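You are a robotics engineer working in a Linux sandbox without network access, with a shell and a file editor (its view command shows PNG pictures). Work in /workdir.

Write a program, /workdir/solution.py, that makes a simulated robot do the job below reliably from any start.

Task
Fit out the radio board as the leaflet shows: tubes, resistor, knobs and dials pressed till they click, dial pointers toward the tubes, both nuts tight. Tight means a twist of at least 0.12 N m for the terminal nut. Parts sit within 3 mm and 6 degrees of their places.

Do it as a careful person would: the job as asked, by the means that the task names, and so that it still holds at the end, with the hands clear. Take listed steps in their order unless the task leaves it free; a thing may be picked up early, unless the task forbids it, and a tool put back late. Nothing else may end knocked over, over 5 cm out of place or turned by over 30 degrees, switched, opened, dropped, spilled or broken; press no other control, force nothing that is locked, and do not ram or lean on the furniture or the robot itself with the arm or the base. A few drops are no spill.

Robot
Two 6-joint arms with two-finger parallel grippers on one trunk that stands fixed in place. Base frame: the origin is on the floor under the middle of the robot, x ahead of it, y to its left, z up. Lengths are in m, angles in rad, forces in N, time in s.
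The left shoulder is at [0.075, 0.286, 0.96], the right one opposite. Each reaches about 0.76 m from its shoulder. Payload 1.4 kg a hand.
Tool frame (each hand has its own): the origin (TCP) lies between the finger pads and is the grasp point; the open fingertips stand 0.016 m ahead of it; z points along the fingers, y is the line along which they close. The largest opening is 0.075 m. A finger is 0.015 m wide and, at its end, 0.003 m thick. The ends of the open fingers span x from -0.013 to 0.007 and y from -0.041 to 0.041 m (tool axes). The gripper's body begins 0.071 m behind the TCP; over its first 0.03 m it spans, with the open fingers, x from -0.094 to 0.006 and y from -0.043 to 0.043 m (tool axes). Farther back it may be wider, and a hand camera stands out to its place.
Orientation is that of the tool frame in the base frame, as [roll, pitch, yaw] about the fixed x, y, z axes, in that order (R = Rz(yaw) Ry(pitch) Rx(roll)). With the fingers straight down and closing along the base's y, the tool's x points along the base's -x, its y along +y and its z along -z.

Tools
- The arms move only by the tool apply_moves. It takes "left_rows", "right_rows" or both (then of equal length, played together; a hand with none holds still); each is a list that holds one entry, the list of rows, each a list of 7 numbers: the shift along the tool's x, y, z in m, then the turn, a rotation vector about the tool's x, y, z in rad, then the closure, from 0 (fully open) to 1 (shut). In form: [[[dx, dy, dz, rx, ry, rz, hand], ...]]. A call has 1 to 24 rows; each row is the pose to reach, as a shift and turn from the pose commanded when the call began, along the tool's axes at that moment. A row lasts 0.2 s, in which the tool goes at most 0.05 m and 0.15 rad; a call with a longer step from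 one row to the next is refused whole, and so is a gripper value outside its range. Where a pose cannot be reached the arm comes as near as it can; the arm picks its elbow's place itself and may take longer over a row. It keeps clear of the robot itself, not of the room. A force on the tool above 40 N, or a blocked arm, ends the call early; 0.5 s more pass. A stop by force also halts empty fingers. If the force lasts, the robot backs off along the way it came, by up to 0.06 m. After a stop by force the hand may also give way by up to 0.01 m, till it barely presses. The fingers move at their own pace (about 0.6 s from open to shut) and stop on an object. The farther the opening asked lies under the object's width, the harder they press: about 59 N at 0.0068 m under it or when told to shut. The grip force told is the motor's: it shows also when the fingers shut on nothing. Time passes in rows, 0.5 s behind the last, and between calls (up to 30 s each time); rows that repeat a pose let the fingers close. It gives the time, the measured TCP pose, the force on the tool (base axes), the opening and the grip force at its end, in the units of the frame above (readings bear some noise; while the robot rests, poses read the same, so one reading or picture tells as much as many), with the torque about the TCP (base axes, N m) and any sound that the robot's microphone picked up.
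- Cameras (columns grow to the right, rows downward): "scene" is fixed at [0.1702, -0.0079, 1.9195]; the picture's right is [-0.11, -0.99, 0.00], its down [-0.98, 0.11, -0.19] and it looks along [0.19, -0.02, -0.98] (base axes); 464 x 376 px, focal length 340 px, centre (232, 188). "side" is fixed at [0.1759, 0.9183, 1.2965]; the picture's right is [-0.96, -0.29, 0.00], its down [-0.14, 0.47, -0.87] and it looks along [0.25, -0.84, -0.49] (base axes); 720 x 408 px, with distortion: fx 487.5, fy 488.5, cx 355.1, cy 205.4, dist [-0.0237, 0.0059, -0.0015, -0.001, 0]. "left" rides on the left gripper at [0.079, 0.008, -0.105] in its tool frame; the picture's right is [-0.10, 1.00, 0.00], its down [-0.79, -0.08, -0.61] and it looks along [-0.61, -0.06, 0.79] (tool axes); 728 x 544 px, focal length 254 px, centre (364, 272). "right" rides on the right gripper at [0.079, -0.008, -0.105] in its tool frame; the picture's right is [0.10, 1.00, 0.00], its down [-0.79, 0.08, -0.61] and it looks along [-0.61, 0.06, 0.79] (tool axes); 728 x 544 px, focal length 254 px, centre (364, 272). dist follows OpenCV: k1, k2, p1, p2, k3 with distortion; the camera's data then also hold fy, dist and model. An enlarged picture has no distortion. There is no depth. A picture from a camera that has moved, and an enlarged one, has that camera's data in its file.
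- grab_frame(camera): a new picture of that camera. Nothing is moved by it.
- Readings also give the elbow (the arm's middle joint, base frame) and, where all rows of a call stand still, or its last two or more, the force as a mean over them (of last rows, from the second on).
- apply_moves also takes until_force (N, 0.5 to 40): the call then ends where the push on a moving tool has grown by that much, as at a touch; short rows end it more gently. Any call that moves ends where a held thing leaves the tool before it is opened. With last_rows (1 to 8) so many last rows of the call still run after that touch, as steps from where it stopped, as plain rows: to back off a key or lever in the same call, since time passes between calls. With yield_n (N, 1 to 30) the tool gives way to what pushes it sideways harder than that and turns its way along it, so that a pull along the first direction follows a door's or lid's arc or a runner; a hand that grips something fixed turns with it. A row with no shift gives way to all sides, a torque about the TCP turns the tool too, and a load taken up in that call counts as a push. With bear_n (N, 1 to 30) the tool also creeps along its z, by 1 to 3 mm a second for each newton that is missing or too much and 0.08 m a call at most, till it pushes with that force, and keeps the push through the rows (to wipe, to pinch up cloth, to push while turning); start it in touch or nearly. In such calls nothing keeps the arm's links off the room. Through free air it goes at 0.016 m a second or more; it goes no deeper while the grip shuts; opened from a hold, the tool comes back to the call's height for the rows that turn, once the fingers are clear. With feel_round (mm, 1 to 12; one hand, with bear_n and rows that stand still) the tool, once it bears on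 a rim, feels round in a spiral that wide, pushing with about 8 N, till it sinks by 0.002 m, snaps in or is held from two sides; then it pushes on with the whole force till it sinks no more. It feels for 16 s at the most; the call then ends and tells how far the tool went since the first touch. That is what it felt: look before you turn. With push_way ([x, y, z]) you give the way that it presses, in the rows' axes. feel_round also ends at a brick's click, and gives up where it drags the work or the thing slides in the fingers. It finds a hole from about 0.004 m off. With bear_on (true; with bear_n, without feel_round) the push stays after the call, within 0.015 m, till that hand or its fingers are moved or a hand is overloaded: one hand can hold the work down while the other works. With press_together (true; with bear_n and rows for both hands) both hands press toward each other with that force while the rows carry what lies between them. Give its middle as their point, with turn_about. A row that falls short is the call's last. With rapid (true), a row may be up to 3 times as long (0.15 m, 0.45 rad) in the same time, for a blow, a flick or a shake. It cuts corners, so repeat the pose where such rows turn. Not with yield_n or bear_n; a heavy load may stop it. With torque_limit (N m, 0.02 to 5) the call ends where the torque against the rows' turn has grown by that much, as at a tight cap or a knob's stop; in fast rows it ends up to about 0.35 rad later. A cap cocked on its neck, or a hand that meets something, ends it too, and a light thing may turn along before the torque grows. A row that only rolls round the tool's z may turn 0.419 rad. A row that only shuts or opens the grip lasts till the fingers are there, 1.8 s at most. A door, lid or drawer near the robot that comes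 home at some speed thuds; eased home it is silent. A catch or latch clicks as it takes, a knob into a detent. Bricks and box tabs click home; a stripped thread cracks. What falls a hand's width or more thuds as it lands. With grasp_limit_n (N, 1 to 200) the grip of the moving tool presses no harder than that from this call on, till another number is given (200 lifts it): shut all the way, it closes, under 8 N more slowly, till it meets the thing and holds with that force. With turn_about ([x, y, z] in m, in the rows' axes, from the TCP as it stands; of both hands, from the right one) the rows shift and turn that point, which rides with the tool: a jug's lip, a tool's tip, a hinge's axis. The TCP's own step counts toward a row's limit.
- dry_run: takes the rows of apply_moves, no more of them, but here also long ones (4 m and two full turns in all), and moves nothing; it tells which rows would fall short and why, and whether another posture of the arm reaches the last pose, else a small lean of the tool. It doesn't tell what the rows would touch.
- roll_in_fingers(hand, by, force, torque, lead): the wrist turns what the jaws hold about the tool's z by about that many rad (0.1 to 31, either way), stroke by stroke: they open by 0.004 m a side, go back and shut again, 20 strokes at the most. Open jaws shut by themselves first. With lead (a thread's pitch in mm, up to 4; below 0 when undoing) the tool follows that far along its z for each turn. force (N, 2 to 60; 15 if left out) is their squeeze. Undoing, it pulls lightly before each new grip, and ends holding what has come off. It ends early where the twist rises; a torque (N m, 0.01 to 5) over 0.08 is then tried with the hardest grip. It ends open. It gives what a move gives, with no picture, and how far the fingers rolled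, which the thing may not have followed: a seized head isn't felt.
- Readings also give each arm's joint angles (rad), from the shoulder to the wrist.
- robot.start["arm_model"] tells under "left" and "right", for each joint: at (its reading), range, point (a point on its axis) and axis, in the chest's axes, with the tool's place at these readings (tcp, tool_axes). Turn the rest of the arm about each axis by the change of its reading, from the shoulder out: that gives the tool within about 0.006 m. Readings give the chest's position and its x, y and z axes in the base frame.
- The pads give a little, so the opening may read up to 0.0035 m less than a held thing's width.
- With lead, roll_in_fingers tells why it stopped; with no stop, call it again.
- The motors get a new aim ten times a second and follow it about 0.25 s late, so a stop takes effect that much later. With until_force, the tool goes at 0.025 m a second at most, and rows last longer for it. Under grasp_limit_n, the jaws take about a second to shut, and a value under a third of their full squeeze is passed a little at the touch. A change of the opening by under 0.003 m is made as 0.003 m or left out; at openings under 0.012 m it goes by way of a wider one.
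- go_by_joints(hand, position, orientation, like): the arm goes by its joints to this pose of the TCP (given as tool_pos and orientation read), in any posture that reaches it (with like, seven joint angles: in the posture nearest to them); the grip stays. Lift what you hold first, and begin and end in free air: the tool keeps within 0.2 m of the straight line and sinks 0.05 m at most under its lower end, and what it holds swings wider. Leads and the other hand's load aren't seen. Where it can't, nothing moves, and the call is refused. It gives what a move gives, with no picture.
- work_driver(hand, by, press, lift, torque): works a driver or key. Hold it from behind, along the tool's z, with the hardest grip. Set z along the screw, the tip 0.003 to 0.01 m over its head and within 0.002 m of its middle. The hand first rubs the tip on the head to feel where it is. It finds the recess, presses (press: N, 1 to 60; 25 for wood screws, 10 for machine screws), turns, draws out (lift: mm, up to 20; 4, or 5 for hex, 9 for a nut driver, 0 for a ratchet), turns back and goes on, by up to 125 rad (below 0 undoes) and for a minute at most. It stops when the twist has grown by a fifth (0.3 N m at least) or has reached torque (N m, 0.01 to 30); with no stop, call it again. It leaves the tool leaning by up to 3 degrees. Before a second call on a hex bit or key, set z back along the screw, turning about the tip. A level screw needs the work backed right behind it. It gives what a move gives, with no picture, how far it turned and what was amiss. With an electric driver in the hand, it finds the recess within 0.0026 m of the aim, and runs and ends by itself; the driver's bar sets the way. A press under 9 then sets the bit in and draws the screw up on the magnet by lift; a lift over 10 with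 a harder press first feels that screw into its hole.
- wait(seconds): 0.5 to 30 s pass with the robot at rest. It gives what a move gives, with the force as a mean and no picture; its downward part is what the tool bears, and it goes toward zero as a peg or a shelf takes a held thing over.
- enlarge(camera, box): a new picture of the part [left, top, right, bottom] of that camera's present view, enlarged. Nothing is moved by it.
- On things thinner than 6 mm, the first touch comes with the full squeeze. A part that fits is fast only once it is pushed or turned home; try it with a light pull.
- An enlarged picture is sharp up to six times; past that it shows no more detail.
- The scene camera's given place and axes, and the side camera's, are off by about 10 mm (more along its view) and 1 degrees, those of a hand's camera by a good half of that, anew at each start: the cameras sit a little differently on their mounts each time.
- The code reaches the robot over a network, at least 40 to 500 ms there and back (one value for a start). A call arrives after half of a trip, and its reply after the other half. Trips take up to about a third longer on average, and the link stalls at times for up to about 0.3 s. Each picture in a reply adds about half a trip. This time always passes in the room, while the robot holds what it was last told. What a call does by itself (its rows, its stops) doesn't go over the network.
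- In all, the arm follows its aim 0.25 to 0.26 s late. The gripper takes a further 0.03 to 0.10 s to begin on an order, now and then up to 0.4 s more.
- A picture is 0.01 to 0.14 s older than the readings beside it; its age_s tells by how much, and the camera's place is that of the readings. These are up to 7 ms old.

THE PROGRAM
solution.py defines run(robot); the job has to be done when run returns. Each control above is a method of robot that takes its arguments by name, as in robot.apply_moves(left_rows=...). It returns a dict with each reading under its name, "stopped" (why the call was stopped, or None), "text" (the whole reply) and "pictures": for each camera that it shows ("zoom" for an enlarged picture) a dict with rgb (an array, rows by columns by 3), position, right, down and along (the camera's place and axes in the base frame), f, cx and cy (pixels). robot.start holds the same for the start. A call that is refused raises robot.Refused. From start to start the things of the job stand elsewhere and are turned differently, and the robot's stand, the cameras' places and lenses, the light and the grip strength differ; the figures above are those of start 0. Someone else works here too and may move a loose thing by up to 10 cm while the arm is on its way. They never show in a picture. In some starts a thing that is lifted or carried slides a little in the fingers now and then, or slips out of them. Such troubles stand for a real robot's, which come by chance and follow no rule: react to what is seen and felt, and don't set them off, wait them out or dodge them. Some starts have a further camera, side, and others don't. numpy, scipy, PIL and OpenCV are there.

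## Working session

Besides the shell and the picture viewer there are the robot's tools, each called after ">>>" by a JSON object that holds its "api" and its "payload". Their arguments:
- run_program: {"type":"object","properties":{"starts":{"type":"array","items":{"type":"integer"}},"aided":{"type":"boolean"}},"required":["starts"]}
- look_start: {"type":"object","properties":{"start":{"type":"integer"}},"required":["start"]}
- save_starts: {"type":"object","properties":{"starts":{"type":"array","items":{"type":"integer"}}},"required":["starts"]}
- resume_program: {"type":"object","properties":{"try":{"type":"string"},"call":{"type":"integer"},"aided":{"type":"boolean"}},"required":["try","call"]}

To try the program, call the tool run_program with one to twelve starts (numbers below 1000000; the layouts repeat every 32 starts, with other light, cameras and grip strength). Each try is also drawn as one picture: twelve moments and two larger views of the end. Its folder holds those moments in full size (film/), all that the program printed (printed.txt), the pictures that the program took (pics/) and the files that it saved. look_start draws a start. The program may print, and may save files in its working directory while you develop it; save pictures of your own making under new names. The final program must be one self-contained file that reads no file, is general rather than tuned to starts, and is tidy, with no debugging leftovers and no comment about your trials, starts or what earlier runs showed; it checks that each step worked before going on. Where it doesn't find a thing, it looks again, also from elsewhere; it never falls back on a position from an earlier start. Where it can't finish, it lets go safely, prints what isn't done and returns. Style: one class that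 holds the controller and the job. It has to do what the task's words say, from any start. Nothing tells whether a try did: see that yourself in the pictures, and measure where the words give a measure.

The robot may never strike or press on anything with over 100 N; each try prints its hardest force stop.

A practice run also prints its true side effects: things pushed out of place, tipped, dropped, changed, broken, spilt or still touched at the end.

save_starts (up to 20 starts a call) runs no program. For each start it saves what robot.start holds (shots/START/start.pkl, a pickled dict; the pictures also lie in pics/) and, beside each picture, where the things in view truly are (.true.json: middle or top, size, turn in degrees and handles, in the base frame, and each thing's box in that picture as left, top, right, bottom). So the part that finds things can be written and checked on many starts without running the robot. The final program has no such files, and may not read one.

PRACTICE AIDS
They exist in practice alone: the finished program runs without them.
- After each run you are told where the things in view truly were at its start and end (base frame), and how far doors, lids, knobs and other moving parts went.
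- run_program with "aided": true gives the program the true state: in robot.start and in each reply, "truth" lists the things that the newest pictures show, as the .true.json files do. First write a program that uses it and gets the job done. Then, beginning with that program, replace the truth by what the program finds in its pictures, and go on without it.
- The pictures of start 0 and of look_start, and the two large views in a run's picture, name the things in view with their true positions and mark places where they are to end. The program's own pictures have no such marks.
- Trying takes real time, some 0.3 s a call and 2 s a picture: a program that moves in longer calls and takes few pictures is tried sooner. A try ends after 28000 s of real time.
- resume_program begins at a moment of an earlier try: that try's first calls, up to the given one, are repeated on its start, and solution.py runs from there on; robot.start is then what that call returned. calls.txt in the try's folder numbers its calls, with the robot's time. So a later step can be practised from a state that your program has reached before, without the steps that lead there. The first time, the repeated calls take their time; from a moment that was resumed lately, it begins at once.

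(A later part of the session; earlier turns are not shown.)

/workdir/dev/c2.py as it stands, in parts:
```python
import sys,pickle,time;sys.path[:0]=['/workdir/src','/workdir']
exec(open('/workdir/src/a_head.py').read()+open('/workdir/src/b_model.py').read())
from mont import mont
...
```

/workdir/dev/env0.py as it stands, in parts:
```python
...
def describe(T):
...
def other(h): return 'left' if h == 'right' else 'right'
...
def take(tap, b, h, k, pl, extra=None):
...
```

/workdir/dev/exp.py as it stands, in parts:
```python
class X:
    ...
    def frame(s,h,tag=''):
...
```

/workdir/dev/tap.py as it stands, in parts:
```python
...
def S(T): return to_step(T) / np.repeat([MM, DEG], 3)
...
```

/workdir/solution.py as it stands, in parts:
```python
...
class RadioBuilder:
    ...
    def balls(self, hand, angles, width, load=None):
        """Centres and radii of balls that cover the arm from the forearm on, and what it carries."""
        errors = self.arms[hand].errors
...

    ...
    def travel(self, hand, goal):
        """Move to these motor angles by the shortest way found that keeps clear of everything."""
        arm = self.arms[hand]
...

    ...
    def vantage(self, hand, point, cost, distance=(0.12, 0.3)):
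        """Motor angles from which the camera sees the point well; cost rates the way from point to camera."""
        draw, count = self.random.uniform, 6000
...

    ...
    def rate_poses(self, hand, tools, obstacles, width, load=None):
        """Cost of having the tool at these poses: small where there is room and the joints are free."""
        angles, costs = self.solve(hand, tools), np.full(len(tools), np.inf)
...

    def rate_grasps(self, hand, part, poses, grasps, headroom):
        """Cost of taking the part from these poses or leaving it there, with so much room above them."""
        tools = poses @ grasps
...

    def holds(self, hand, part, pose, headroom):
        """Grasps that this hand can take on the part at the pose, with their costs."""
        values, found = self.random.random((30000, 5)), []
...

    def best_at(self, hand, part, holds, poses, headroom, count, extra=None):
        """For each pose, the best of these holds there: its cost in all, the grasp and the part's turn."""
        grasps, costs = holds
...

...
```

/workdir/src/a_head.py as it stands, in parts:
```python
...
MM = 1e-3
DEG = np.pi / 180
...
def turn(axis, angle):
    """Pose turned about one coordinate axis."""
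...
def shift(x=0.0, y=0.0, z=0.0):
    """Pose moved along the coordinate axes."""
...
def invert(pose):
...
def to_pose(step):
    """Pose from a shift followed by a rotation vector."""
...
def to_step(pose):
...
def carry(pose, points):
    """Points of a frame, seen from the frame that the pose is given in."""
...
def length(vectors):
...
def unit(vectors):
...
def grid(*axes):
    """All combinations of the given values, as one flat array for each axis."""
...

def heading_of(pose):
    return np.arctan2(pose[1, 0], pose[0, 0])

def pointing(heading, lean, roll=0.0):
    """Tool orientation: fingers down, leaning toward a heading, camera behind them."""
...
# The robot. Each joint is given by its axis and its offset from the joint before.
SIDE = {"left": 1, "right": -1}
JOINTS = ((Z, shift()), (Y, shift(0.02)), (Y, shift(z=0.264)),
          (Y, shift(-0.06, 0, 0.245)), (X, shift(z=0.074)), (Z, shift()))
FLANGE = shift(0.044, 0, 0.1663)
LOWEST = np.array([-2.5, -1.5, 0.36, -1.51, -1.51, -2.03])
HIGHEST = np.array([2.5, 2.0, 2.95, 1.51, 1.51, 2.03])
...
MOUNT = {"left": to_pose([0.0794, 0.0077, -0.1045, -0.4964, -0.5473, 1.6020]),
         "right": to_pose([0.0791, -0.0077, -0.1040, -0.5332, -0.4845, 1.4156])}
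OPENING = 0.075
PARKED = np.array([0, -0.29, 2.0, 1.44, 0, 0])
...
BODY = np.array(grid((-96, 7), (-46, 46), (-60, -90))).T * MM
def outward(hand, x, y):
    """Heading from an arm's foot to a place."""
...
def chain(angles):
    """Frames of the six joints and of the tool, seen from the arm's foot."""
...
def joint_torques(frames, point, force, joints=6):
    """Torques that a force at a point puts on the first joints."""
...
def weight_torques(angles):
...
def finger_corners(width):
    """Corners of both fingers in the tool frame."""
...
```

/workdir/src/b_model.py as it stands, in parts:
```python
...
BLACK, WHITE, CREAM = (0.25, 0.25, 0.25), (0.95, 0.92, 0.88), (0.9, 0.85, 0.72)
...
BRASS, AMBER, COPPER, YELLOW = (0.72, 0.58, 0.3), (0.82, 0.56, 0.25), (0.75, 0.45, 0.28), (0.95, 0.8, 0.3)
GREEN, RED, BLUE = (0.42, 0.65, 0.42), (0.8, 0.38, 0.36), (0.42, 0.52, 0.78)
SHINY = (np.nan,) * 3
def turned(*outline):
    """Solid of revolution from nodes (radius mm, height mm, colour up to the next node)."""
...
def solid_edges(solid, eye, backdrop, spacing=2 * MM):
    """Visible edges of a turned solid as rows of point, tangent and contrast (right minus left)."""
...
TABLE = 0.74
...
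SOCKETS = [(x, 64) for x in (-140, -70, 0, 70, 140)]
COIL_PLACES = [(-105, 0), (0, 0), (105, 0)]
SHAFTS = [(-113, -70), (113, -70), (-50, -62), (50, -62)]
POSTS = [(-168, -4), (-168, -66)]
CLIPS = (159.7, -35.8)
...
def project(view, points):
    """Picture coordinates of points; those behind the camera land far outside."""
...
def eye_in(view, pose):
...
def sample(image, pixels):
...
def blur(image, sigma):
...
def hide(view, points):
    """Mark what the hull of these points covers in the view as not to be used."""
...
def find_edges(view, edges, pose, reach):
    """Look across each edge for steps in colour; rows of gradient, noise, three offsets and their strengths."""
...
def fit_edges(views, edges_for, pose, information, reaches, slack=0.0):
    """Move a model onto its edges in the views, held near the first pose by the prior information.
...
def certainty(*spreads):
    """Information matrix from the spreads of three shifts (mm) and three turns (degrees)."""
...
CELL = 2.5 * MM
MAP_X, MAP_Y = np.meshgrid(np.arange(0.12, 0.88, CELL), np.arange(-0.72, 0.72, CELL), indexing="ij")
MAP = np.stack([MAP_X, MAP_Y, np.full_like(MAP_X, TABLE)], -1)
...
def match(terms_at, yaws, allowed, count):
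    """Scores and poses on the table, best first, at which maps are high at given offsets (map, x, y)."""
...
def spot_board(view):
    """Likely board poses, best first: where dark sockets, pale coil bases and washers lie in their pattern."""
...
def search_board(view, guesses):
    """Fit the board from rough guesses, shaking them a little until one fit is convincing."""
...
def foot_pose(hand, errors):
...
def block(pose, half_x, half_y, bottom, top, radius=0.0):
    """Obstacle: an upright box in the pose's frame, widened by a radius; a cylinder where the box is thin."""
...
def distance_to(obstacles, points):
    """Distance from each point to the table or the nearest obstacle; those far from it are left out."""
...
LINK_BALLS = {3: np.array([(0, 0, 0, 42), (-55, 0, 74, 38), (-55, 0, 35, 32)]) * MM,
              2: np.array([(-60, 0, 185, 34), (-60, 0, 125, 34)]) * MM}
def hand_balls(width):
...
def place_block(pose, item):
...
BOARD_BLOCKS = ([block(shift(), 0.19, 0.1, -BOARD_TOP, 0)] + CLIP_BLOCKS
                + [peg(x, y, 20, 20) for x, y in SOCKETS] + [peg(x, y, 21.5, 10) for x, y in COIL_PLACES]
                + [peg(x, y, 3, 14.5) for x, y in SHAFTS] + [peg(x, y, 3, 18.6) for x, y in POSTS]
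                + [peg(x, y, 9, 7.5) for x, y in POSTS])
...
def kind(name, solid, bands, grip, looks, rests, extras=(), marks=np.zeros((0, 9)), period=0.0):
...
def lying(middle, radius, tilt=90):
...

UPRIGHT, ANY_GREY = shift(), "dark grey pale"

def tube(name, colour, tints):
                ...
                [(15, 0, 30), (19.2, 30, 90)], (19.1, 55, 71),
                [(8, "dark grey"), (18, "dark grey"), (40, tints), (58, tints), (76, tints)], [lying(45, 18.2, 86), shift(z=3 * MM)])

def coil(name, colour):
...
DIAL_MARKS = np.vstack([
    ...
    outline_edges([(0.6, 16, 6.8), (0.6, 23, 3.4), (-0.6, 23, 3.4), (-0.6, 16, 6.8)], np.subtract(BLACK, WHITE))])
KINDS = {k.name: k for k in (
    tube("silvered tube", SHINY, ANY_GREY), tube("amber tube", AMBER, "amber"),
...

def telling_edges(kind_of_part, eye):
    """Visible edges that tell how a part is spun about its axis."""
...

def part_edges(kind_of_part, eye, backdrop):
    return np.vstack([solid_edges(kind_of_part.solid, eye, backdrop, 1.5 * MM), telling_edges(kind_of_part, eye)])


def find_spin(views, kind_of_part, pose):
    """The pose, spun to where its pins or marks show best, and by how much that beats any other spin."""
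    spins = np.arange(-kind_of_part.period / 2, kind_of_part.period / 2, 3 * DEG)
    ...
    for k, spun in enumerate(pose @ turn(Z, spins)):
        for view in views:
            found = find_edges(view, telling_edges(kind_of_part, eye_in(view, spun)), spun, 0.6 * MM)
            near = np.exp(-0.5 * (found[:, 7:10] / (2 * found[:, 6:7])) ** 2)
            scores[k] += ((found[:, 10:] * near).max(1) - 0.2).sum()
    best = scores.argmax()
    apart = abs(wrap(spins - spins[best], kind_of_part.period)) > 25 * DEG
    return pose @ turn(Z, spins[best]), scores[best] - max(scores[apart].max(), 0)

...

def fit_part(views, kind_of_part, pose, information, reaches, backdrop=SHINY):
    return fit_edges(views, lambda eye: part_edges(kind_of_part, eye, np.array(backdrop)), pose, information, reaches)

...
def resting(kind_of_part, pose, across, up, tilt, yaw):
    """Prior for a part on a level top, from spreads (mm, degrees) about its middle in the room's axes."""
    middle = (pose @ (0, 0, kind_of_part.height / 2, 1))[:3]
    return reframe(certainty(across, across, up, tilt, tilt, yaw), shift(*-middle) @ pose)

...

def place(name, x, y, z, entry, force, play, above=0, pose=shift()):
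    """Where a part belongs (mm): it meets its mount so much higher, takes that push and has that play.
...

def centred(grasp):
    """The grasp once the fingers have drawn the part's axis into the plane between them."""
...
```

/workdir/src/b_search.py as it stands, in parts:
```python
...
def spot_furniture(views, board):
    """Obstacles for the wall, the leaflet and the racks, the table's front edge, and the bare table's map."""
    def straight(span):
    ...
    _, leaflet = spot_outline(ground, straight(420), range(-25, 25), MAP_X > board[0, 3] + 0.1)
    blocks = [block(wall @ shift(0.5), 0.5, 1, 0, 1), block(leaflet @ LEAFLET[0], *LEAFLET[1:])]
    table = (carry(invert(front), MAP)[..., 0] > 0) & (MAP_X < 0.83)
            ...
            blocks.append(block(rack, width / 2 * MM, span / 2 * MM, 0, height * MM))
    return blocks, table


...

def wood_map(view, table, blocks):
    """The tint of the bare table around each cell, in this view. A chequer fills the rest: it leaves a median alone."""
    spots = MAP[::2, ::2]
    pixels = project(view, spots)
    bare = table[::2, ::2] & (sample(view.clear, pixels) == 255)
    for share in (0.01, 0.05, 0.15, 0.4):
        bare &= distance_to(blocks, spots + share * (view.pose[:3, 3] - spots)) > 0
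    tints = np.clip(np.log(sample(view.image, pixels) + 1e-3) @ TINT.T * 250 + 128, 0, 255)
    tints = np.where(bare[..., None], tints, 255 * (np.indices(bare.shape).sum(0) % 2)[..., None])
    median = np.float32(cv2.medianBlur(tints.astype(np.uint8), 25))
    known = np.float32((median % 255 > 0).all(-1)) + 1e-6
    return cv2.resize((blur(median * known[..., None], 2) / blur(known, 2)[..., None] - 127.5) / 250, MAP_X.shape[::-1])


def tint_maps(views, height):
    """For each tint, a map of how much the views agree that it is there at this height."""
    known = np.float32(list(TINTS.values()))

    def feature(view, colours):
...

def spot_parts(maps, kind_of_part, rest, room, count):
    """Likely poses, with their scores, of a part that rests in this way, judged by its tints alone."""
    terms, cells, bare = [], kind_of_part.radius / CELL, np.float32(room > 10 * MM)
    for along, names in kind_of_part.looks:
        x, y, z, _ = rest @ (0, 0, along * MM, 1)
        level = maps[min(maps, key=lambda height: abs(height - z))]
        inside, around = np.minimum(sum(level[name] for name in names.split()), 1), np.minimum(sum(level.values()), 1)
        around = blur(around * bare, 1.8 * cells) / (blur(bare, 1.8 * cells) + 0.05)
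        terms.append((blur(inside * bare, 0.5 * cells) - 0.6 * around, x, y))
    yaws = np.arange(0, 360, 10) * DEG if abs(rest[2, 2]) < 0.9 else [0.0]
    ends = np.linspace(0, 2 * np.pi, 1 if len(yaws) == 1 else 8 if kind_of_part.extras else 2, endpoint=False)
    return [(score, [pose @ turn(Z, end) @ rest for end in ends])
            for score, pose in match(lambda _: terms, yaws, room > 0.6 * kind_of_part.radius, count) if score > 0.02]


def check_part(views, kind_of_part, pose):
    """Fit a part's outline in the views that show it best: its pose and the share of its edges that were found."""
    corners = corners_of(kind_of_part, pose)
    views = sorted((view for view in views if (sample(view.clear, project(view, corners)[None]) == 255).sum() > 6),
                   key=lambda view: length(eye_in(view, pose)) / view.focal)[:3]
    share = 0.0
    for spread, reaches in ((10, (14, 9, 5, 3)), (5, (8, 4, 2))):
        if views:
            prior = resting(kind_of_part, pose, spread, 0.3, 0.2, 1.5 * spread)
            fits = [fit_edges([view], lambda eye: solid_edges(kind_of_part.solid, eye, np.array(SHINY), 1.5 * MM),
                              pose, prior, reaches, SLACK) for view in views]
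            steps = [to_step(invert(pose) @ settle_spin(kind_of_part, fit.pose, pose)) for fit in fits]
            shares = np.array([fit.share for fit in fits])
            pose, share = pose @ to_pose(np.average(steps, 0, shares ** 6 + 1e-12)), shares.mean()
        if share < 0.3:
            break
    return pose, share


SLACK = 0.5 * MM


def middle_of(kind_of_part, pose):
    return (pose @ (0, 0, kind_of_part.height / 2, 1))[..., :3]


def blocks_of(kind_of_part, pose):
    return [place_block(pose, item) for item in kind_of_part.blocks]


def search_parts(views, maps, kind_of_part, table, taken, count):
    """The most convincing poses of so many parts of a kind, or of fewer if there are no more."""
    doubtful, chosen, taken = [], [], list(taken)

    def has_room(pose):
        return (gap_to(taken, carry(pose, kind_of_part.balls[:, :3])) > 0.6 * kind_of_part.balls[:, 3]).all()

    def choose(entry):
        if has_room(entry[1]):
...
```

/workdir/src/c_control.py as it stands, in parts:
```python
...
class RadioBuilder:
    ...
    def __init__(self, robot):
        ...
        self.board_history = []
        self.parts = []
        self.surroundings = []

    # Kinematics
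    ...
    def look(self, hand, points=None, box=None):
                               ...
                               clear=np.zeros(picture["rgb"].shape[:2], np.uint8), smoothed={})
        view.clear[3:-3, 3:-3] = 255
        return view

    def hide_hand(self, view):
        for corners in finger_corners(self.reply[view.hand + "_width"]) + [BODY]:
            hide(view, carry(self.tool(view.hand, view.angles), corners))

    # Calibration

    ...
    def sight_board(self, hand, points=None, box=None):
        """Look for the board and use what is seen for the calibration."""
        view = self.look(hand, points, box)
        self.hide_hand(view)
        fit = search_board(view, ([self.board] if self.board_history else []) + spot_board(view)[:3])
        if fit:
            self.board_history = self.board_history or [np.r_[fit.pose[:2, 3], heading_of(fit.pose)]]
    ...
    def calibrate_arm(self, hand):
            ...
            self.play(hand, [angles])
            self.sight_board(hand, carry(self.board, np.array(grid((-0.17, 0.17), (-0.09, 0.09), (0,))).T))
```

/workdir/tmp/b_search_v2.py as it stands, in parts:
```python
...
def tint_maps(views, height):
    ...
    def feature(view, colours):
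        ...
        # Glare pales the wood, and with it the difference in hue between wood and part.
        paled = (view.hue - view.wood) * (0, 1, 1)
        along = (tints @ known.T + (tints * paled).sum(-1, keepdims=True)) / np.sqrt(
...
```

View /workdir/tmp/a.png

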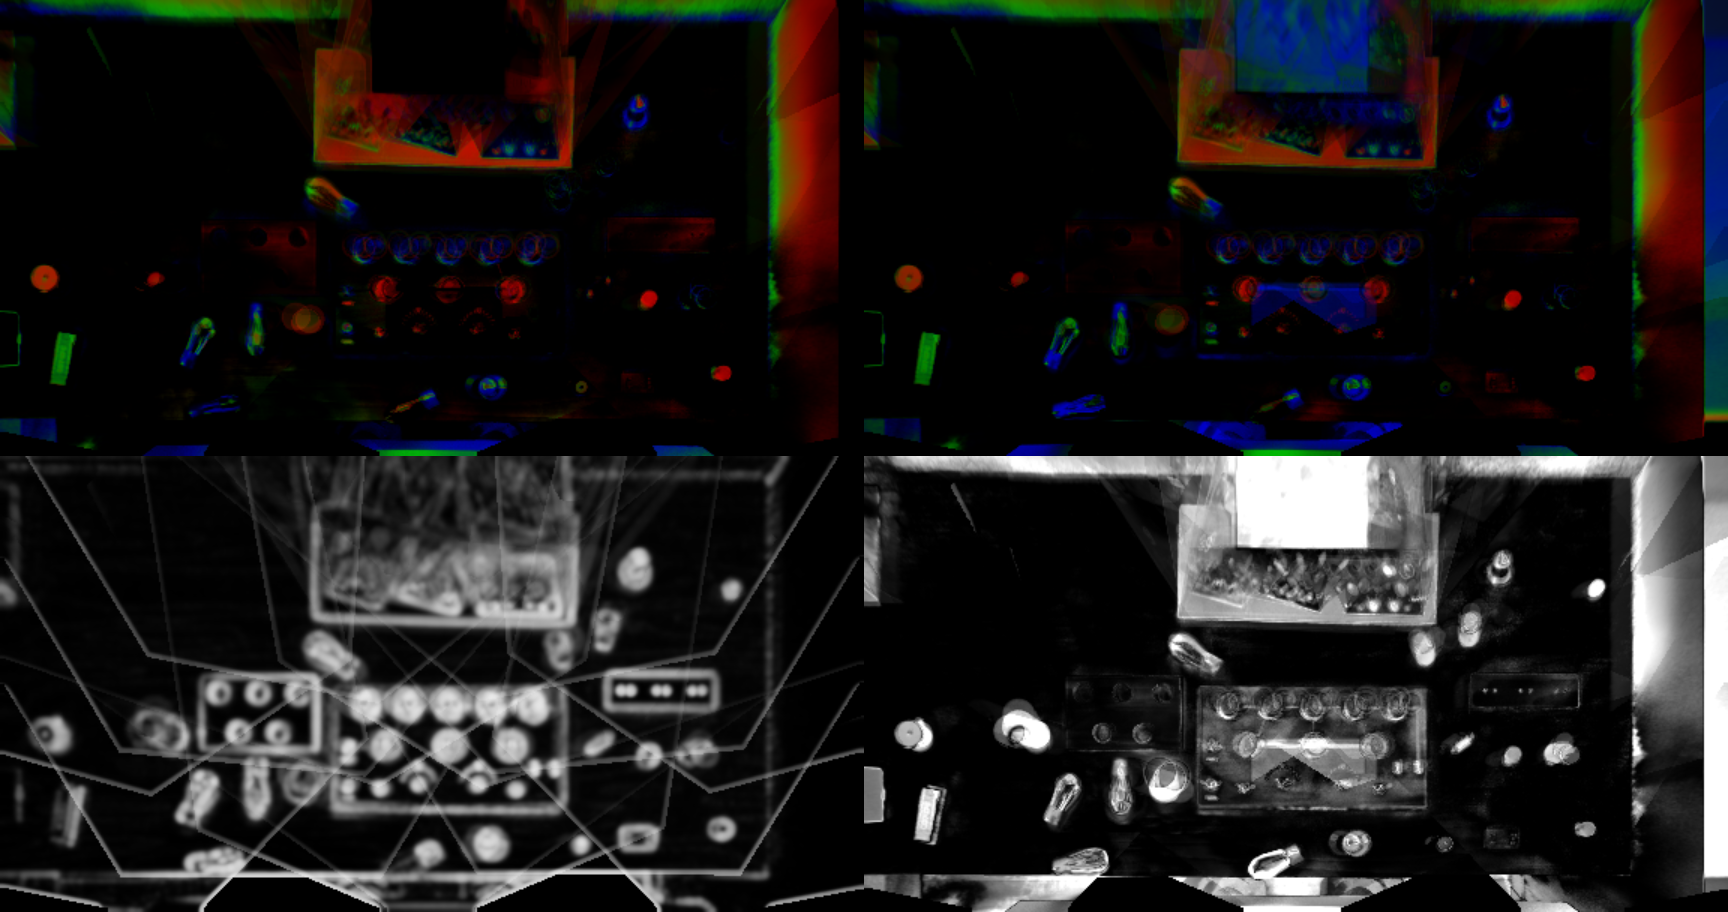

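```bash
cd /workdir; cut -c1-170 runs/024_start0/printed.txt | tail -62; echo; cut -c1-130 runs/021_start0/printed.txt | head -90
```

```text
@ start 120 241.8 0
  nut [ 0.37  1.2   4.13  0.42 -0.46  0.  ] 4.95 0.68
  nut [-0.95  0.31  4.15 -0.3  -0.43 -0.  ] 4.78 0.68
   in tool [-1.67 -0.53  9.82]
0 0.4 [2.2, 0.1, -0.1] -> [-0.07, -0.08, 0.06] [1.1, -0.1, -0.3] 0.0217 22.2 None [0.39]
1 0.9 [-2.5, 0.1, -0.2] -> [-0.05, -0.11, 0.07] [0.9, -1.4, 0.2] 0.022 23.1 None [0.39]
2 1.3 [4.6, -2.3, 0.5] -> [0.0, 0.03, 0.05] [4.7, -3.5, -0.1] 0.022 22.8 None [0.39]
  nut [-0.94  0.01  2.86 -0.52 -0.38 -0.  ] 3.42 0.69
   in tool [-2.69 -0.22 10.69]
3 1.8 [-0.1, 0.3, 1.0] -> [-0.03, -0.06, 0.0] [0.3, -0.6, -0.2] 0.022 23.3 None [0.5]
4 2.2 [2.8, -1.4, 0.0] -> [0.0, -0.02, 0.03] [1.2, -0.9, 0.8] 0.022 22.8 None [0.5]
5 2.6 [6.3, -3.6, -1.0] -> [0.01, 0.04, 0.07] [1.0, -2.2, 1.1] 0.022 22.8 None [0.62]
  nut [-0.88 -0.05  1.64 -0.52 -0.25 -0.  ] 2.16 0.65
   in tool [-1.98 -0.58  9.67]
6 3.1 [2.8, 0.6, -0.2] -> [0.06, 0.14, 0.05] [3.1, -1.7, -0.3] 0.022 21.6 None [0.73]
7 3.5 [-0.7, 0.2, 0.0] -> [0.06, 0.01, 0.06] [1.4, -1.0, 1.1] 0.022 22.9 None [0.61]
8 3.9 [6.9, -1.1, -0.8] -> [0.01, 0.01, 0.04] [2.2, -1.0, -0.2] 0.022 22.4 None [0.61]
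  nut [-1.17  0.08  0.09 -0.36 -0.15 -0.  ] 0.86 0.66
   in tool [-2.86  0.14 10.86]
9 4.4 [3.2, -0.6, 0.7] -> [-0.02, 0.08, 0.07] [2.0, 0.1, 0.1] 0.022 22.7 None [0.38]
10 4.8 [1.8, -0.6, 0.5] -> [-0.01, -0.12, 0.02] [0.6, -0.9, 0.6] 0.022 23.0 None [0.38]
11 5.2 [5.8, -1.7, -0.5] -> [0.0, -0.05, -0.01] [-0.5, 0.0, 0.1] 0.022 23.0 None [0.21]
  nut [-0.97 -0.04 -1.38 -0.5  -0.41 -0.  ] -0.78 0.62
   in tool [-3.1  -0.43 10.3 ]
12 5.7 [3.2, -1.9, 0.3] -> [0.02, -0.05, 0.03] [1.4, -0.1, 1.0] 0.022 22.7 None [0.33]
13 6.1 [2.6, -0.2, 0.1] -> [-0.01, -0.1, 0.15] [-0.9, 0.2, 0.0] 0.0217 21.7 None [1.13]
14 6.6 [1.3, -0.8, -0.2] -> [-0.04, -0.03, 0.09] [1.3, -1.3, -0.5] 0.0217 22.1 None [0.9]
  nut [-0.92  0.13 -1.86 -0.46 -0.31 -0.  ] -1.22 0.57
   in tool [-2.73  0.21 10.04]
15 7.0 [2.3, -0.4, -0.5] -> [0.01, -0.11, 0.06] [0.5, -2.2, -0.7] 0.0217 21.8 None [0.78]
16 7.4 [5.3, -1.7, 0.9] -> [-0.01, -0.08, 0.13] [1.7, -0.2, -0.1] 0.022 22.4 None [0.78]
17 7.9 [2.7, -0.8, -0.2] -> [0.01, 0.03, 0.12] [1.3, -2.4, -0.3] 0.0217 22.6 None [0.9]
@ run down 203 504.2 406
  nut [-1.25  0.34 -2.13 -0.44 -0.39 -0.  ] -1.28 0.64
checkpoint seated 205
1 [-0.15, -0.32, 0.18] [1.17] -0.1 0.0215 None
2 [0.02, -0.17, 0.24] [1.55] -0.67 0.0215 None
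3 [0.02, -0.09, 0.29] [1.99] -1.25 0.0215 None
4 [0.03, -0.14, 0.31] [2.26] -1.88 0.0215 None
5 [0.04, -0.11, 0.38] [2.59] -2.56 0.0215 None
6 [0.02, -0.23, 0.39] [2.62] -3.53 0.0215 None
7 [-0.03, -0.2, 0.42] [2.71] -4.45 0.0215 None
8 [0.09, -0.01, 0.43] [3.03] -5.14 0.0217 None
9 [0.12, 0.1, 0.41] [2.82] -6.34 0.0217 None
10 [0.16, 0.08, 0.43] [2.74] -7.31 0.0217 None
11 [0.07, 0.15, 0.32] [2.7] -8.46 0.0217 None
12 [0.14, 0.13, 0.3] [2.49] -9.55 0.0217 None
13 [0.09, 0.04, 0.31] [2.29] -10.87 0.0217 None
14 [0.02, 0.0, 0.31] [2.3] -11.73 0.0217 None
15 [0.07, 0.07, 0.25] [2.09] -12.93 0.0217 None
16 [-0.02, 0.03, 0.28] [1.99] -14.02 0.0217 None
17 [-0.02, 0.01, 0.28] [1.77] -15.34 0.0217 None
18 [-0.12, -0.22, 0.29] [1.44] -16.66 0.0217 None
19 [-0.03, 0.01, 0.21] [1.5] -17.57 0.0217 None
20 [-0.03, 0.06, 0.16] [1.79] -18.26 0.0215 None
21 [-0.02, 0.14, 0.16] [1.51] -19.53 0.0215 None
22 [-0.08, -0.09, 0.21] [1.28] -20.72 0.0215 None
23 [-0.05, 0.07, 0.17] [1.34] -21.64 0.0215 None
24 [-0.06, 0.04, 0.13] [1.4] -22.67 0.0215 None
  nut [-1.58  1.02 -2.34 -0.8  -0.34 -0.  ] -0.81 0.65
@ end 233 552.0 493

== can [0.13] lean 33 toward 57, cam side 33, closing tilt 0 | lean 33 toward 31, cam side 33, closing tilt 0 | part in tool [29.0
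 see [-3.77  6.23 -1.8   0.15  0.1   0.  ] 0.59
  miss [-1.99  5.49 31.55]
 see [ 0.84  2.72 -1.21 -0.38  0.03  0.2 ] 0.59
  miss [-2.11 -0.12 17.16]
 see [-0.16 -0.61  1.04 -0.2   0.18 -0.07] 0.61
  miss [-0.53 -2.79 -2.98]
 see [-0.02 -1.78 -0.14 -0.2   0.06  0.16] 0.62
  miss [0.96 0.89 0.12]
width 0.0478 58.9
 held [-0.63 -0.5   0.6  -0.42  0.55  0.  ] 0.63
 held [ 1.01  1.02 -1.44  0.22 -0.49  0.  ] 0.54
  board [-3.34  2.23 -0.3   0.07  0.04 -0.24] 0.66 109
 align [ 0.55 -3.24 -5.18] [-0.35 -0.09 -0.  ]
 held [ 0.1   0.22 -0.15  0.38 -0.21  0.  ] 0.56
  board [-2.99  1.59  0.58 -0.01 -0.16  0.03] 0.64 124
 align [-0.28  0.7  -1.98] [-0.62 -0.21 -0.  ]
 held [-1.13 -1.23  1.69 -0.11  0.34  0.  ] 0.54
  board [-2.69  1.31  0.86  0.16 -0.12  0.01] 0.58 115
 align [0.89 0.54 2.09] [-0.2  -0.12 -0.  ]
 held [ 0.15  0.2  -0.26 -0.27  0.12  0.  ] 0.57
  board [-1.76  0.28  0.06  0.22  0.2  -0.12] 0.59 97
 probe [-1.26  0.09  0.28] [-3.5, 4.6, -0.5] [None, None]
 held [-0.13 -0.16  0.16 -0.23  0.17  0.  ] 0.56
  board [-1.51 -0.38 -1.05  0.09  0.2  -0.17] 0.6 93
 F 6 None [-3.4, 3.4, 3.9] [-1.13 -0.01 -2.29]
checkpoint can 230
== resistor [1.77] lean 3 toward 168, cam side -3, closing tilt -0 | lean 6 toward 146, cam side -3, closing tilt -5 | part in too
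 see [-1.42  1.38 -0.11  4.97  1.   -0.  ] 0.8
  miss [ 0.99 -1.32 28.48]
 see [-0.78 -0.29 -0.31 -0.04  0.46 -0.  ] 0.78
  miss [-0.05 -0.09 14.49]
 see [-0.81  0.69 -0.7  -0.27  0.24 -0.01] 0.79
  miss [-0.41  0.77 -1.02]
width 0.0088 59.0
 held [ 0.36  0.23 -0.58 -0.   -0.27 -0.  ] 0.67
 held [-0.03  0.05 -0.03  0.58 -0.05  0.  ] 0.66
  board [ 0.15 -1.7   0.07  0.31 -0.07  0.1 ] 0.67 98
 align [-1.22 -0.26 -1.47] [-0.77 -0.21 -0.  ]
 held [ 0.06  0.09  0.01  0.16 -0.19  0.  ] 0.64
  board [ 0.68 -1.2  -0.47  0.31 -0.06  0.09] 0.65 98
 align [-0.78 -0.49  1.27] [ 0.19  0.13 -0.  ]
 held [ 0.29 -0.    0.14 -0.02 -0.21 -0.  ] 0.66
  board [ 0.39 -1.16 -0.11  0.35 -0.11  0.13] 0.66 96
 align [ 0.64  0.33 -0.79] [ 0.08  0.13 -0.  ]
 held [-0.07  0.06  0.    0.12  0.17 -0.  ] 0.63
  board [ 1.08 -1.41 -0.37  0.31 -0.05  0.09] 0.63 92
 probe [ 2.17 -0.41  0.6 ] [-6.2, -0.1, 3.7] [None, None]
checkpoint resistor in 252
 held [-0.01  0.03  0.13  0.06  0.44 -0.  ] 0.66
  board [ 1.09 -1.17 -0.95  0.34 -0.02  0.15] 0.62 90
 F 7 None [1.1, -0.9, 8.1] [ 2.28 -0.39  0.21]
 held [-0.03  0.04  0.15 -0.04  0.62  0.  ] 0.65
  board [ 1.65 -1.51 -1.06  0.34 -0.03  0.15] 0.63 92
 F 10 None [1.2, -1.1, 11.3] [ 2.5  -0.38 -0.27]
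 held [-0.35 -0.02 -0.18  0.03  0.28 -0.  ] 0.61
  board [ 2.24 -1.38 -1.76  0.36 -0.01  0.09] 0.63 92
 F 14 snap [-0.5, 0.5, 14.4] [ 1.99 -0.36  0.38]
checkpoint resistor 261
== nut [1.68] lean 43 toward 1, cam side 43, closing tilt 0 | lean 43 toward 64, cam side 43, closing tilt 0 | part in tool [ 8.62
 see [-2.09  0.27  3.39 -0.    0.17 -0.  ] 0.5
  miss [-0.53 -0.9  26.82]
 see [-0.56  2.33  0.09 -0.07  0.05  0.05] 0.31
  miss [ 0.69  1.4  15.36]
 see [-1.03 -0.3   0.86 -0.07 -0.05  0.08] 0.32
  miss [ 1.14 -0.95 -1.7 ]
 see [-0.43 -0.84 -0.43 -0.01 -0.05  0.04] 0.27
  miss [-2.61 -0.98 -2.01]
width 0.0215 59.2
 held [ 1.08 -0.02  0.6  -0.18  0.72  0.  ] 0.67
 held [ 0.29  0.13 -0.05 -0.01 -0.1  -0.  ] 0.73
  board [-0.17 -2.85  0.69  0.01  0.14 -0.16] 0.65 43
 align [ 2.48 -0.02 -4.09] [ 0.13 -0.55  0.  ]
 held [ 0.12 -0.05 -0.04 -0.11 -0.06 -0.  ] 0.7
  board [-0.29 -2.54  0.68  0.01  0.12 -0.06] 0.62 40
 align [ 0.09 -0.06 -0.56] [-0.27 -0.12 -0.  ]
checkpoint nut over 281
 held [-0.11  0.11 -0.04  0.19  0.51 -0.  ] 0.71
  board [ 0.46 -3.6  -0.11 -0.05 -0.02 -0.14] 0.67 50
 probe [-0.07 -0.08  5.76] [0.4, 1.3, 3.1] [None, None]
```

```bash
cd /workdir; cp -r src tmp/src_v2; python - <<'E'
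s=open('tmp/b_search_v2.py').read()
a=s.index('def wood_map'); b=s.index('def tint_maps')
s=s[:a]+'''def wood_map(view, table, blocks):
    """The tint of the bare table around each cell in this view, and its usual tint."""
    spots = MAP[::2, ::2]
    pixels = project(view, spots)
    bare = table[::2, ::2] & (sample(view.clear, pixels) == 255)
    for share in (0.01, 0.05, 0.15, 0.4):
        bare &= distance_to(blocks, spots + share * (view.pose[:3, 3] - spots)) > 0
    tints = np.log(sample(view.image, pixels) + 1e-3) @ TINT.T
    # A chequer fills the rest: it leaves a median alone.
    chequer = 255 * (np.indices(bare.shape).sum(0) % 2)[..., None]
    coded = np.where(bare[..., None], np.clip(tints * 250 + 128, 0, 255), chequer).astype(np.uint8)
    median = np.float32(cv2.medianBlur(coded, 25))
    known = np.float32((median % 255 > 0).all(-1)) + 1e-6
    wood = (blur(median * known[..., None], 2) / blur(known, 2)[..., None] - 127.5) / 250
    return cv2.resize(wood, MAP_X.shape[::-1]), np.median(tints[bare], 0) if bare.any() else 0.0


'''+s[b:]
s=s.replace("paled = (view.hue - view.wood) * (0, 1, 1)","paled = (view.usual - view.wood) * np.float32((0, 1, 1))")
s=s.replace("blocks = [block(wall @ shift(0.5), 0.5, 1, 0, 1),","blocks = [block(wall @ shift(0.495), 0.5, 1, 0, 1),")
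a=s.index('def spot_parts')
s=s[:a]+'''def spot_parts(maps, kind_of_part, rest, room, count):
    """Likely places of a part that rests in this way, judged by its tints alone: scores and poses to try."""
    terms, cells, bare = [], kind_of_part.radius / CELL, np.float32(room > 10 * MM)
    for along, names in kind_of_part.looks:
        x, y, z, _ = rest @ (0, 0, along * MM, 1)
        level = maps[min(maps, key=lambda height: abs(height - z))]
        inside, around = np.minimum(sum(level[name] for name in names.split()), 1), np.minimum(sum(level.values()), 1)
        around = blur(around * bare, 1.8 * cells) / (blur(bare, 1.8 * cells) + 0.05)
        terms.append((blur(inside * bare, 0.45 * cells) - 0.6 * around, x, y))
    yaws = [0.0] if is_upright(rest) else np.arange(0, 360, 10) * DEG
    ends = np.linspace(0, 2 * np.pi, 1 if is_upright(rest) else 8 if kind_of_part.extras else 2, endpoint=False)
    return [(score, pose @ turn(Z, ends) @ rest)
            for score, pose in match(lambda _: terms, yaws, room > 0.6 * kind_of_part.radius, count) if score > 0.02]


def check_part(views, kind_of_part, pose):
    """Fit a part's outline in the views that show it best: the share of its edges that were found, and its pose."""
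    corners = corners_of(kind_of_part, pose)
    views = sorted((view for view in views if (sample(view.clear, project(view, corners)[None]) == 255).sum() > 4),
                   key=lambda view: length(eye_in(view, pose)) / view.focal)[:3]
    share = 0.0
    for spread, reaches in ((10, (14, 9, 5, 3)), (5, (8, 4, 2))):
        if views:
            prior = resting(kind_of_part, pose, spread, 0.3, 0.2, 1.5 * spread)
            fits = [fit_edges([view], lambda eye: solid_edges(kind_of_part.solid, eye, np.array(SHINY), 1.5 * MM),
                              pose, prior, reaches, 0.5 * MM) for view in views]
            steps = [to_step(invert(pose) @ settle_spin(kind_of_part, fit.pose, pose)) for fit in fits]
            shares = np.array([fit.share for fit in fits])
            pose, share = pose @ to_pose(np.average(steps, 0, shares ** 6 + 1e-12)), shares.mean()
        if share < 0.3:
            break
    return share, pose


def search_parts(views, maps, kind_of_part, table, taken, doubt, count, least):
    """The most convincing poses of so many parts of a kind, or of fewer if no more have the least merit."""
    doubtful, chosen, taken = [], [], list(taken)

    def choose(pose):
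        if (gap_to(taken, carry(pose, kind_of_part.balls[:, :3])) > 0.6 * kind_of_part.balls[:, 3]).all():
            chosen.append(pose)
            taken.extend(blocks_of(kind_of_part, pose))

    for rest in kind_of_part.rests:
        for score, guesses in spot_parts(maps, kind_of_part, rest, room_on_map(taken) * table, 4 * count + 14):
            if len(chosen) < count:
                share, pose = max((check_part(views, kind_of_part, guess) for guess in guesses), key=first_of)
                merit = share + min(score, 0.3) - doubt.flat[length(MAP - pose[:3, 3]).argmin()]
                doubtful.append((merit, pose))
                if merit > 0.95:
                    choose(pose)
    for merit, pose in sorted(doubtful, key=first_of, reverse=True):
        if merit > least:
            choose(pose)
    return chosen[:count]
'''
open('src/b_search.py','w').write(s)

s=open('src/a_head.py').read()
s=s.replace('''def heading_of(pose):''','''def first_of(entry):
    return entry[0]


def is_upright(pose):
    return pose[2, 2] > 0.7


def heading_of(pose):''')
s=s.replace('''SIDE = {"left": 1, "right": -1}
''','''SIDE = {"left": 1, "right": -1}
OTHER = {"left": "right", "right": "left"}
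''')
open('src/a_head.py','w').write(s)

s=open('src/b_model.py').read()
a=s.index('KINDS = {k.name'); b=s.index('def telling_edges')
s=s[:a]+'''# The kinds that are easiest to tell come first.
KINDS = {k.name: k for k in (
    coil("green coil", GREEN), coil("red coil", RED), coil("blue coil", BLUE), tube("amber tube", AMBER, "amber"),
    kind("can", turned((24.5, 0, COPPER), (24.3, 63.5, COPPER), (23.7, 65.3, COPPER), (22, 66, COPPER), (0, 66, COPPER)),
         [(24.5, 0, 66)], (24.5, 15, 63), [(8, "copper"), (30, "copper amber"), (60, "copper amber pale grey")], [UPRIGHT]),
    kind("dial", turned((24, 0, BLACK), (24, 2.5, BLACK), (14.7, 7, BLACK), (14.7, 21.5, BLACK), (14, 23.3, BLACK),
                        (12.2, 24, BLACK), (0, 24, BLACK)), [(24, 0, 4), (19, 0, 6), (14.7, 6, 24)], (15, 8, 22),
         [(9, "dark grey")], [UPRIGHT], marks=DIAL_MARKS, period=2 * np.pi),
    tube("silvered tube", SHINY, ANY_GREY),
    kind("knob", turned((12.45, 0, CREAM), (12.4, 17, CREAM), (11.4, 18.8, CREAM), (9.7, 19.5, CREAM), (0, 19.5, CREAM)),
         [(12.5, 0, 19.5)], (12.5, 2, 17.5), [(9, "pale grey"), (17, "pale grey")], [UPRIGHT]),
    kind("nut", turned((7.8, 0, BRASS), (7.8, 4.5, BRASS), (11.3, 4.5, BRASS), (11.3, 12, BRASS), (10.6, 13, BRASS),
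                       (3.3, 13, BLACK), (3.3, 0, BLACK)), [(11.5, 0, 13)], (11.4, 4.5, 13),
         [(9, "yellow amber pale grey")], [UPRIGHT]),
    kind("resistor", turned((5, 0, SHINY), (5, 7.2, YELLOW), (5, 36.8, SHINY), (5, 44, SHINY), (0, 44, SHINY)),
         [(5, 0, 44)], (5, 10, 34), [(3, ANY_GREY), (12, "yellow"), (22, "yellow"), (32, "yellow"), (41, ANY_GREY)],
         [lying(22, 5)]))}


'''+s[b:]
s=s.replace("[lying(45, 18.2, 86), shift(z=3 * MM)])","[lying(45, 18.2, 86), UPRIGHT, IN_RACK])")
s=s.replace('UPRIGHT, ANY_GREY = shift(), "dark grey pale"','UPRIGHT, IN_RACK, ANY_GREY = shift(), shift(z=5 * MM), "dark grey pale"')
s=s.replace('''def part_edges(kind_of_part, eye, backdrop):
    return np.vstack([solid_edges(kind_of_part.solid, eye, backdrop, 1.5 * MM), telling_edges(kind_of_part, eye)])''','''def part_edges(kind_of_part, eye):
    return np.vstack([solid_edges(kind_of_part.solid, eye, np.array(SHINY), 1.5 * MM), telling_edges(kind_of_part, eye)])''')
s=s.replace('''def fit_part(views, kind_of_part, pose, information, reaches, backdrop=SHINY):
    return fit_edges(views, lambda eye: part_edges(kind_of_part, eye, np.array(backdrop)), pose, information, reaches)''','''def middle_of(kind_of_part, pose):
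    return (pose @ (0, 0, kind_of_part.height / 2, 1))[..., :3]


def blocks_of(kind_of_part, pose):
    return [place_block(pose, item) for item in kind_of_part.blocks]


def square_round(point, half):
    return point + np.array(grid((-half, half), (-half, half), (0,))).T


def fit_part(view, kind_of_part, pose, information, reaches, slack=0.0):
    fit = fit_edges([view], lambda eye: part_edges(kind_of_part, eye), pose, information, reaches, slack)
    fit.pose = settle_spin(kind_of_part, fit.pose, pose)
    return fit''')
s=s.replace('''    middle = (pose @ (0, 0, kind_of_part.height / 2, 1))[:3]
    return reframe(certainty(across, across, up, tilt, tilt, yaw), shift(*-middle) @ pose)''','''    return reframe(certainty(across, across, up, tilt, tilt, yaw), shift(*-middle_of(kind_of_part, pose)) @ pose)''')
s=s.replace('''def find_spin(views, kind_of_part, pose):
    """The pose, spun to where its pins or marks show best, and by how much that beats any other spin."""''','''def find_spin(view, kind_of_part, pose):
    """By how much the spin at which a part's pins or marks show best beats any other, and the pose so spun."""''')
s=s.replace('''        for view in views:
            found = find_edges(view, telling_edges(kind_of_part, eye_in(view, spun)), spun, 0.6 * MM)
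            near = np.exp(-0.5 * (found[:, 7:10] / (2 * found[:, 6:7])) ** 2)
            scores[k] += ((found[:, 10:] * near).max(1) - 0.2).sum()
''','''        found = find_edges(view, telling_edges(kind_of_part, eye_in(view, spun)), spun, 0.6 * MM)
        near = np.exp(-0.5 * (found[:, 7:10] / (2 * found[:, 6:7])) ** 2)
        scores[k] = ((found[:, 10:] * near).max(1) - 0.2).sum()
''')
s=s.replace("return pose @ turn(Z, spins[best]), scores[best] - max(scores[apart].max(), 0)","return scores[best] - max(scores[apart].max(), 0), pose @ turn(Z, spins[best])")
a=s.index('def place(name'); b=s.index('def centred')
s=s[:a]+'''def place(name, x, y, z, entry, snaps=False, unguided=None, above=0, pose=shift()):
    """Where a part belongs (mm); it meets its mount so much higher, and may have to start from farther above.

    Most mounts guide their part once it has entered. An unguided part is lowered by sight to the given height.
    """
    return SimpleNamespace(kind=KINDS[name], seat=shift(x * MM, y * MM, z * MM) @ pose, entry=entry * MM, snaps=snaps,
                           guided=unguided is None, lowered=(entry - 2 if unguided is None else unguided) * MM,
                           headroom=(max(entry, above) + 12) * MM)


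ON_ITS_SIDE = turn(Y, np.pi / 2) @ shift(z=-KINDS["resistor"].height / 2)
PLACES = ([place("silvered tube", *SOCKETS[k], 5.7, 14, snaps=True) for k in (0, 1, 2, 4)]
          + [place("amber tube", *SOCKETS[3], 5.7, 14, snaps=True)]
          + [place(colour + " coil", *spot, 1.2, 8.7) for colour, spot in zip(("green", "red", "blue"), COIL_PLACES)]
          + [place("can", *COIL_PLACES[k], 0, 9.7, unguided=-1, above=57) for k in (0, 2)]
          + [place("resistor", *CLIPS, 12.5, 5, snaps=True, unguided=3, pose=ON_ITS_SIDE)]
          + [place("nut", *spot, 13.2, 5.4) for spot in POSTS]
          + [place(name, *spot, 3.8, 10.6, snaps=True) for name, spot in zip(("knob", "knob", "dial", "dial"), SHAFTS)])
THREAD, PITCH, TWIST, NOTCHES = 6 * MM, 1 * MM, 0.2, 48
GAP, BACK_OFF, HOVER, LIFT = 6 * MM, 45 * MM, 6 * MM, 30 * MM
PLATFORM = block(shift(-0.1, 0), 0.26, 0.5, 0, 0.885)
# Tool places (x, y to the arm's side, heading, lean) that overlook the table, and the part of the picture to take.
OUTLOOKS = ((0.28, 0.14, -0.3, 0), (0.45, 0.06, -0.45, 0.4), (0.53, 0.26, -0.1, 0.42), (0.48, 0.32, 0.7, 0.3),
            (0.45, 0.3, 0, 0.15), (0.33, 0.33, 0.9, 0.05), (0.3, 0.3, 0.1, -0.1))
WIDE = (110, 0, 618, 380)


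'''+s[b:]
open('src/b_model.py','w').write(s)

s=open('src/c_control.py').read()
s=s.replace('''        self.parts = []
        self.surroundings = []
''','''        self.parts = [SimpleNamespace(kind=spot.kind, place=spot, pose=None, last_seen=None, seated=False, done=False)
                      for spot in PLACES]
        self.walls, self.racks, self.planned = [], [], []
        self.table = self.doubt = None
''')
s=s.replace('''        view.clear[3:-3, 3:-3] = 255
        return view

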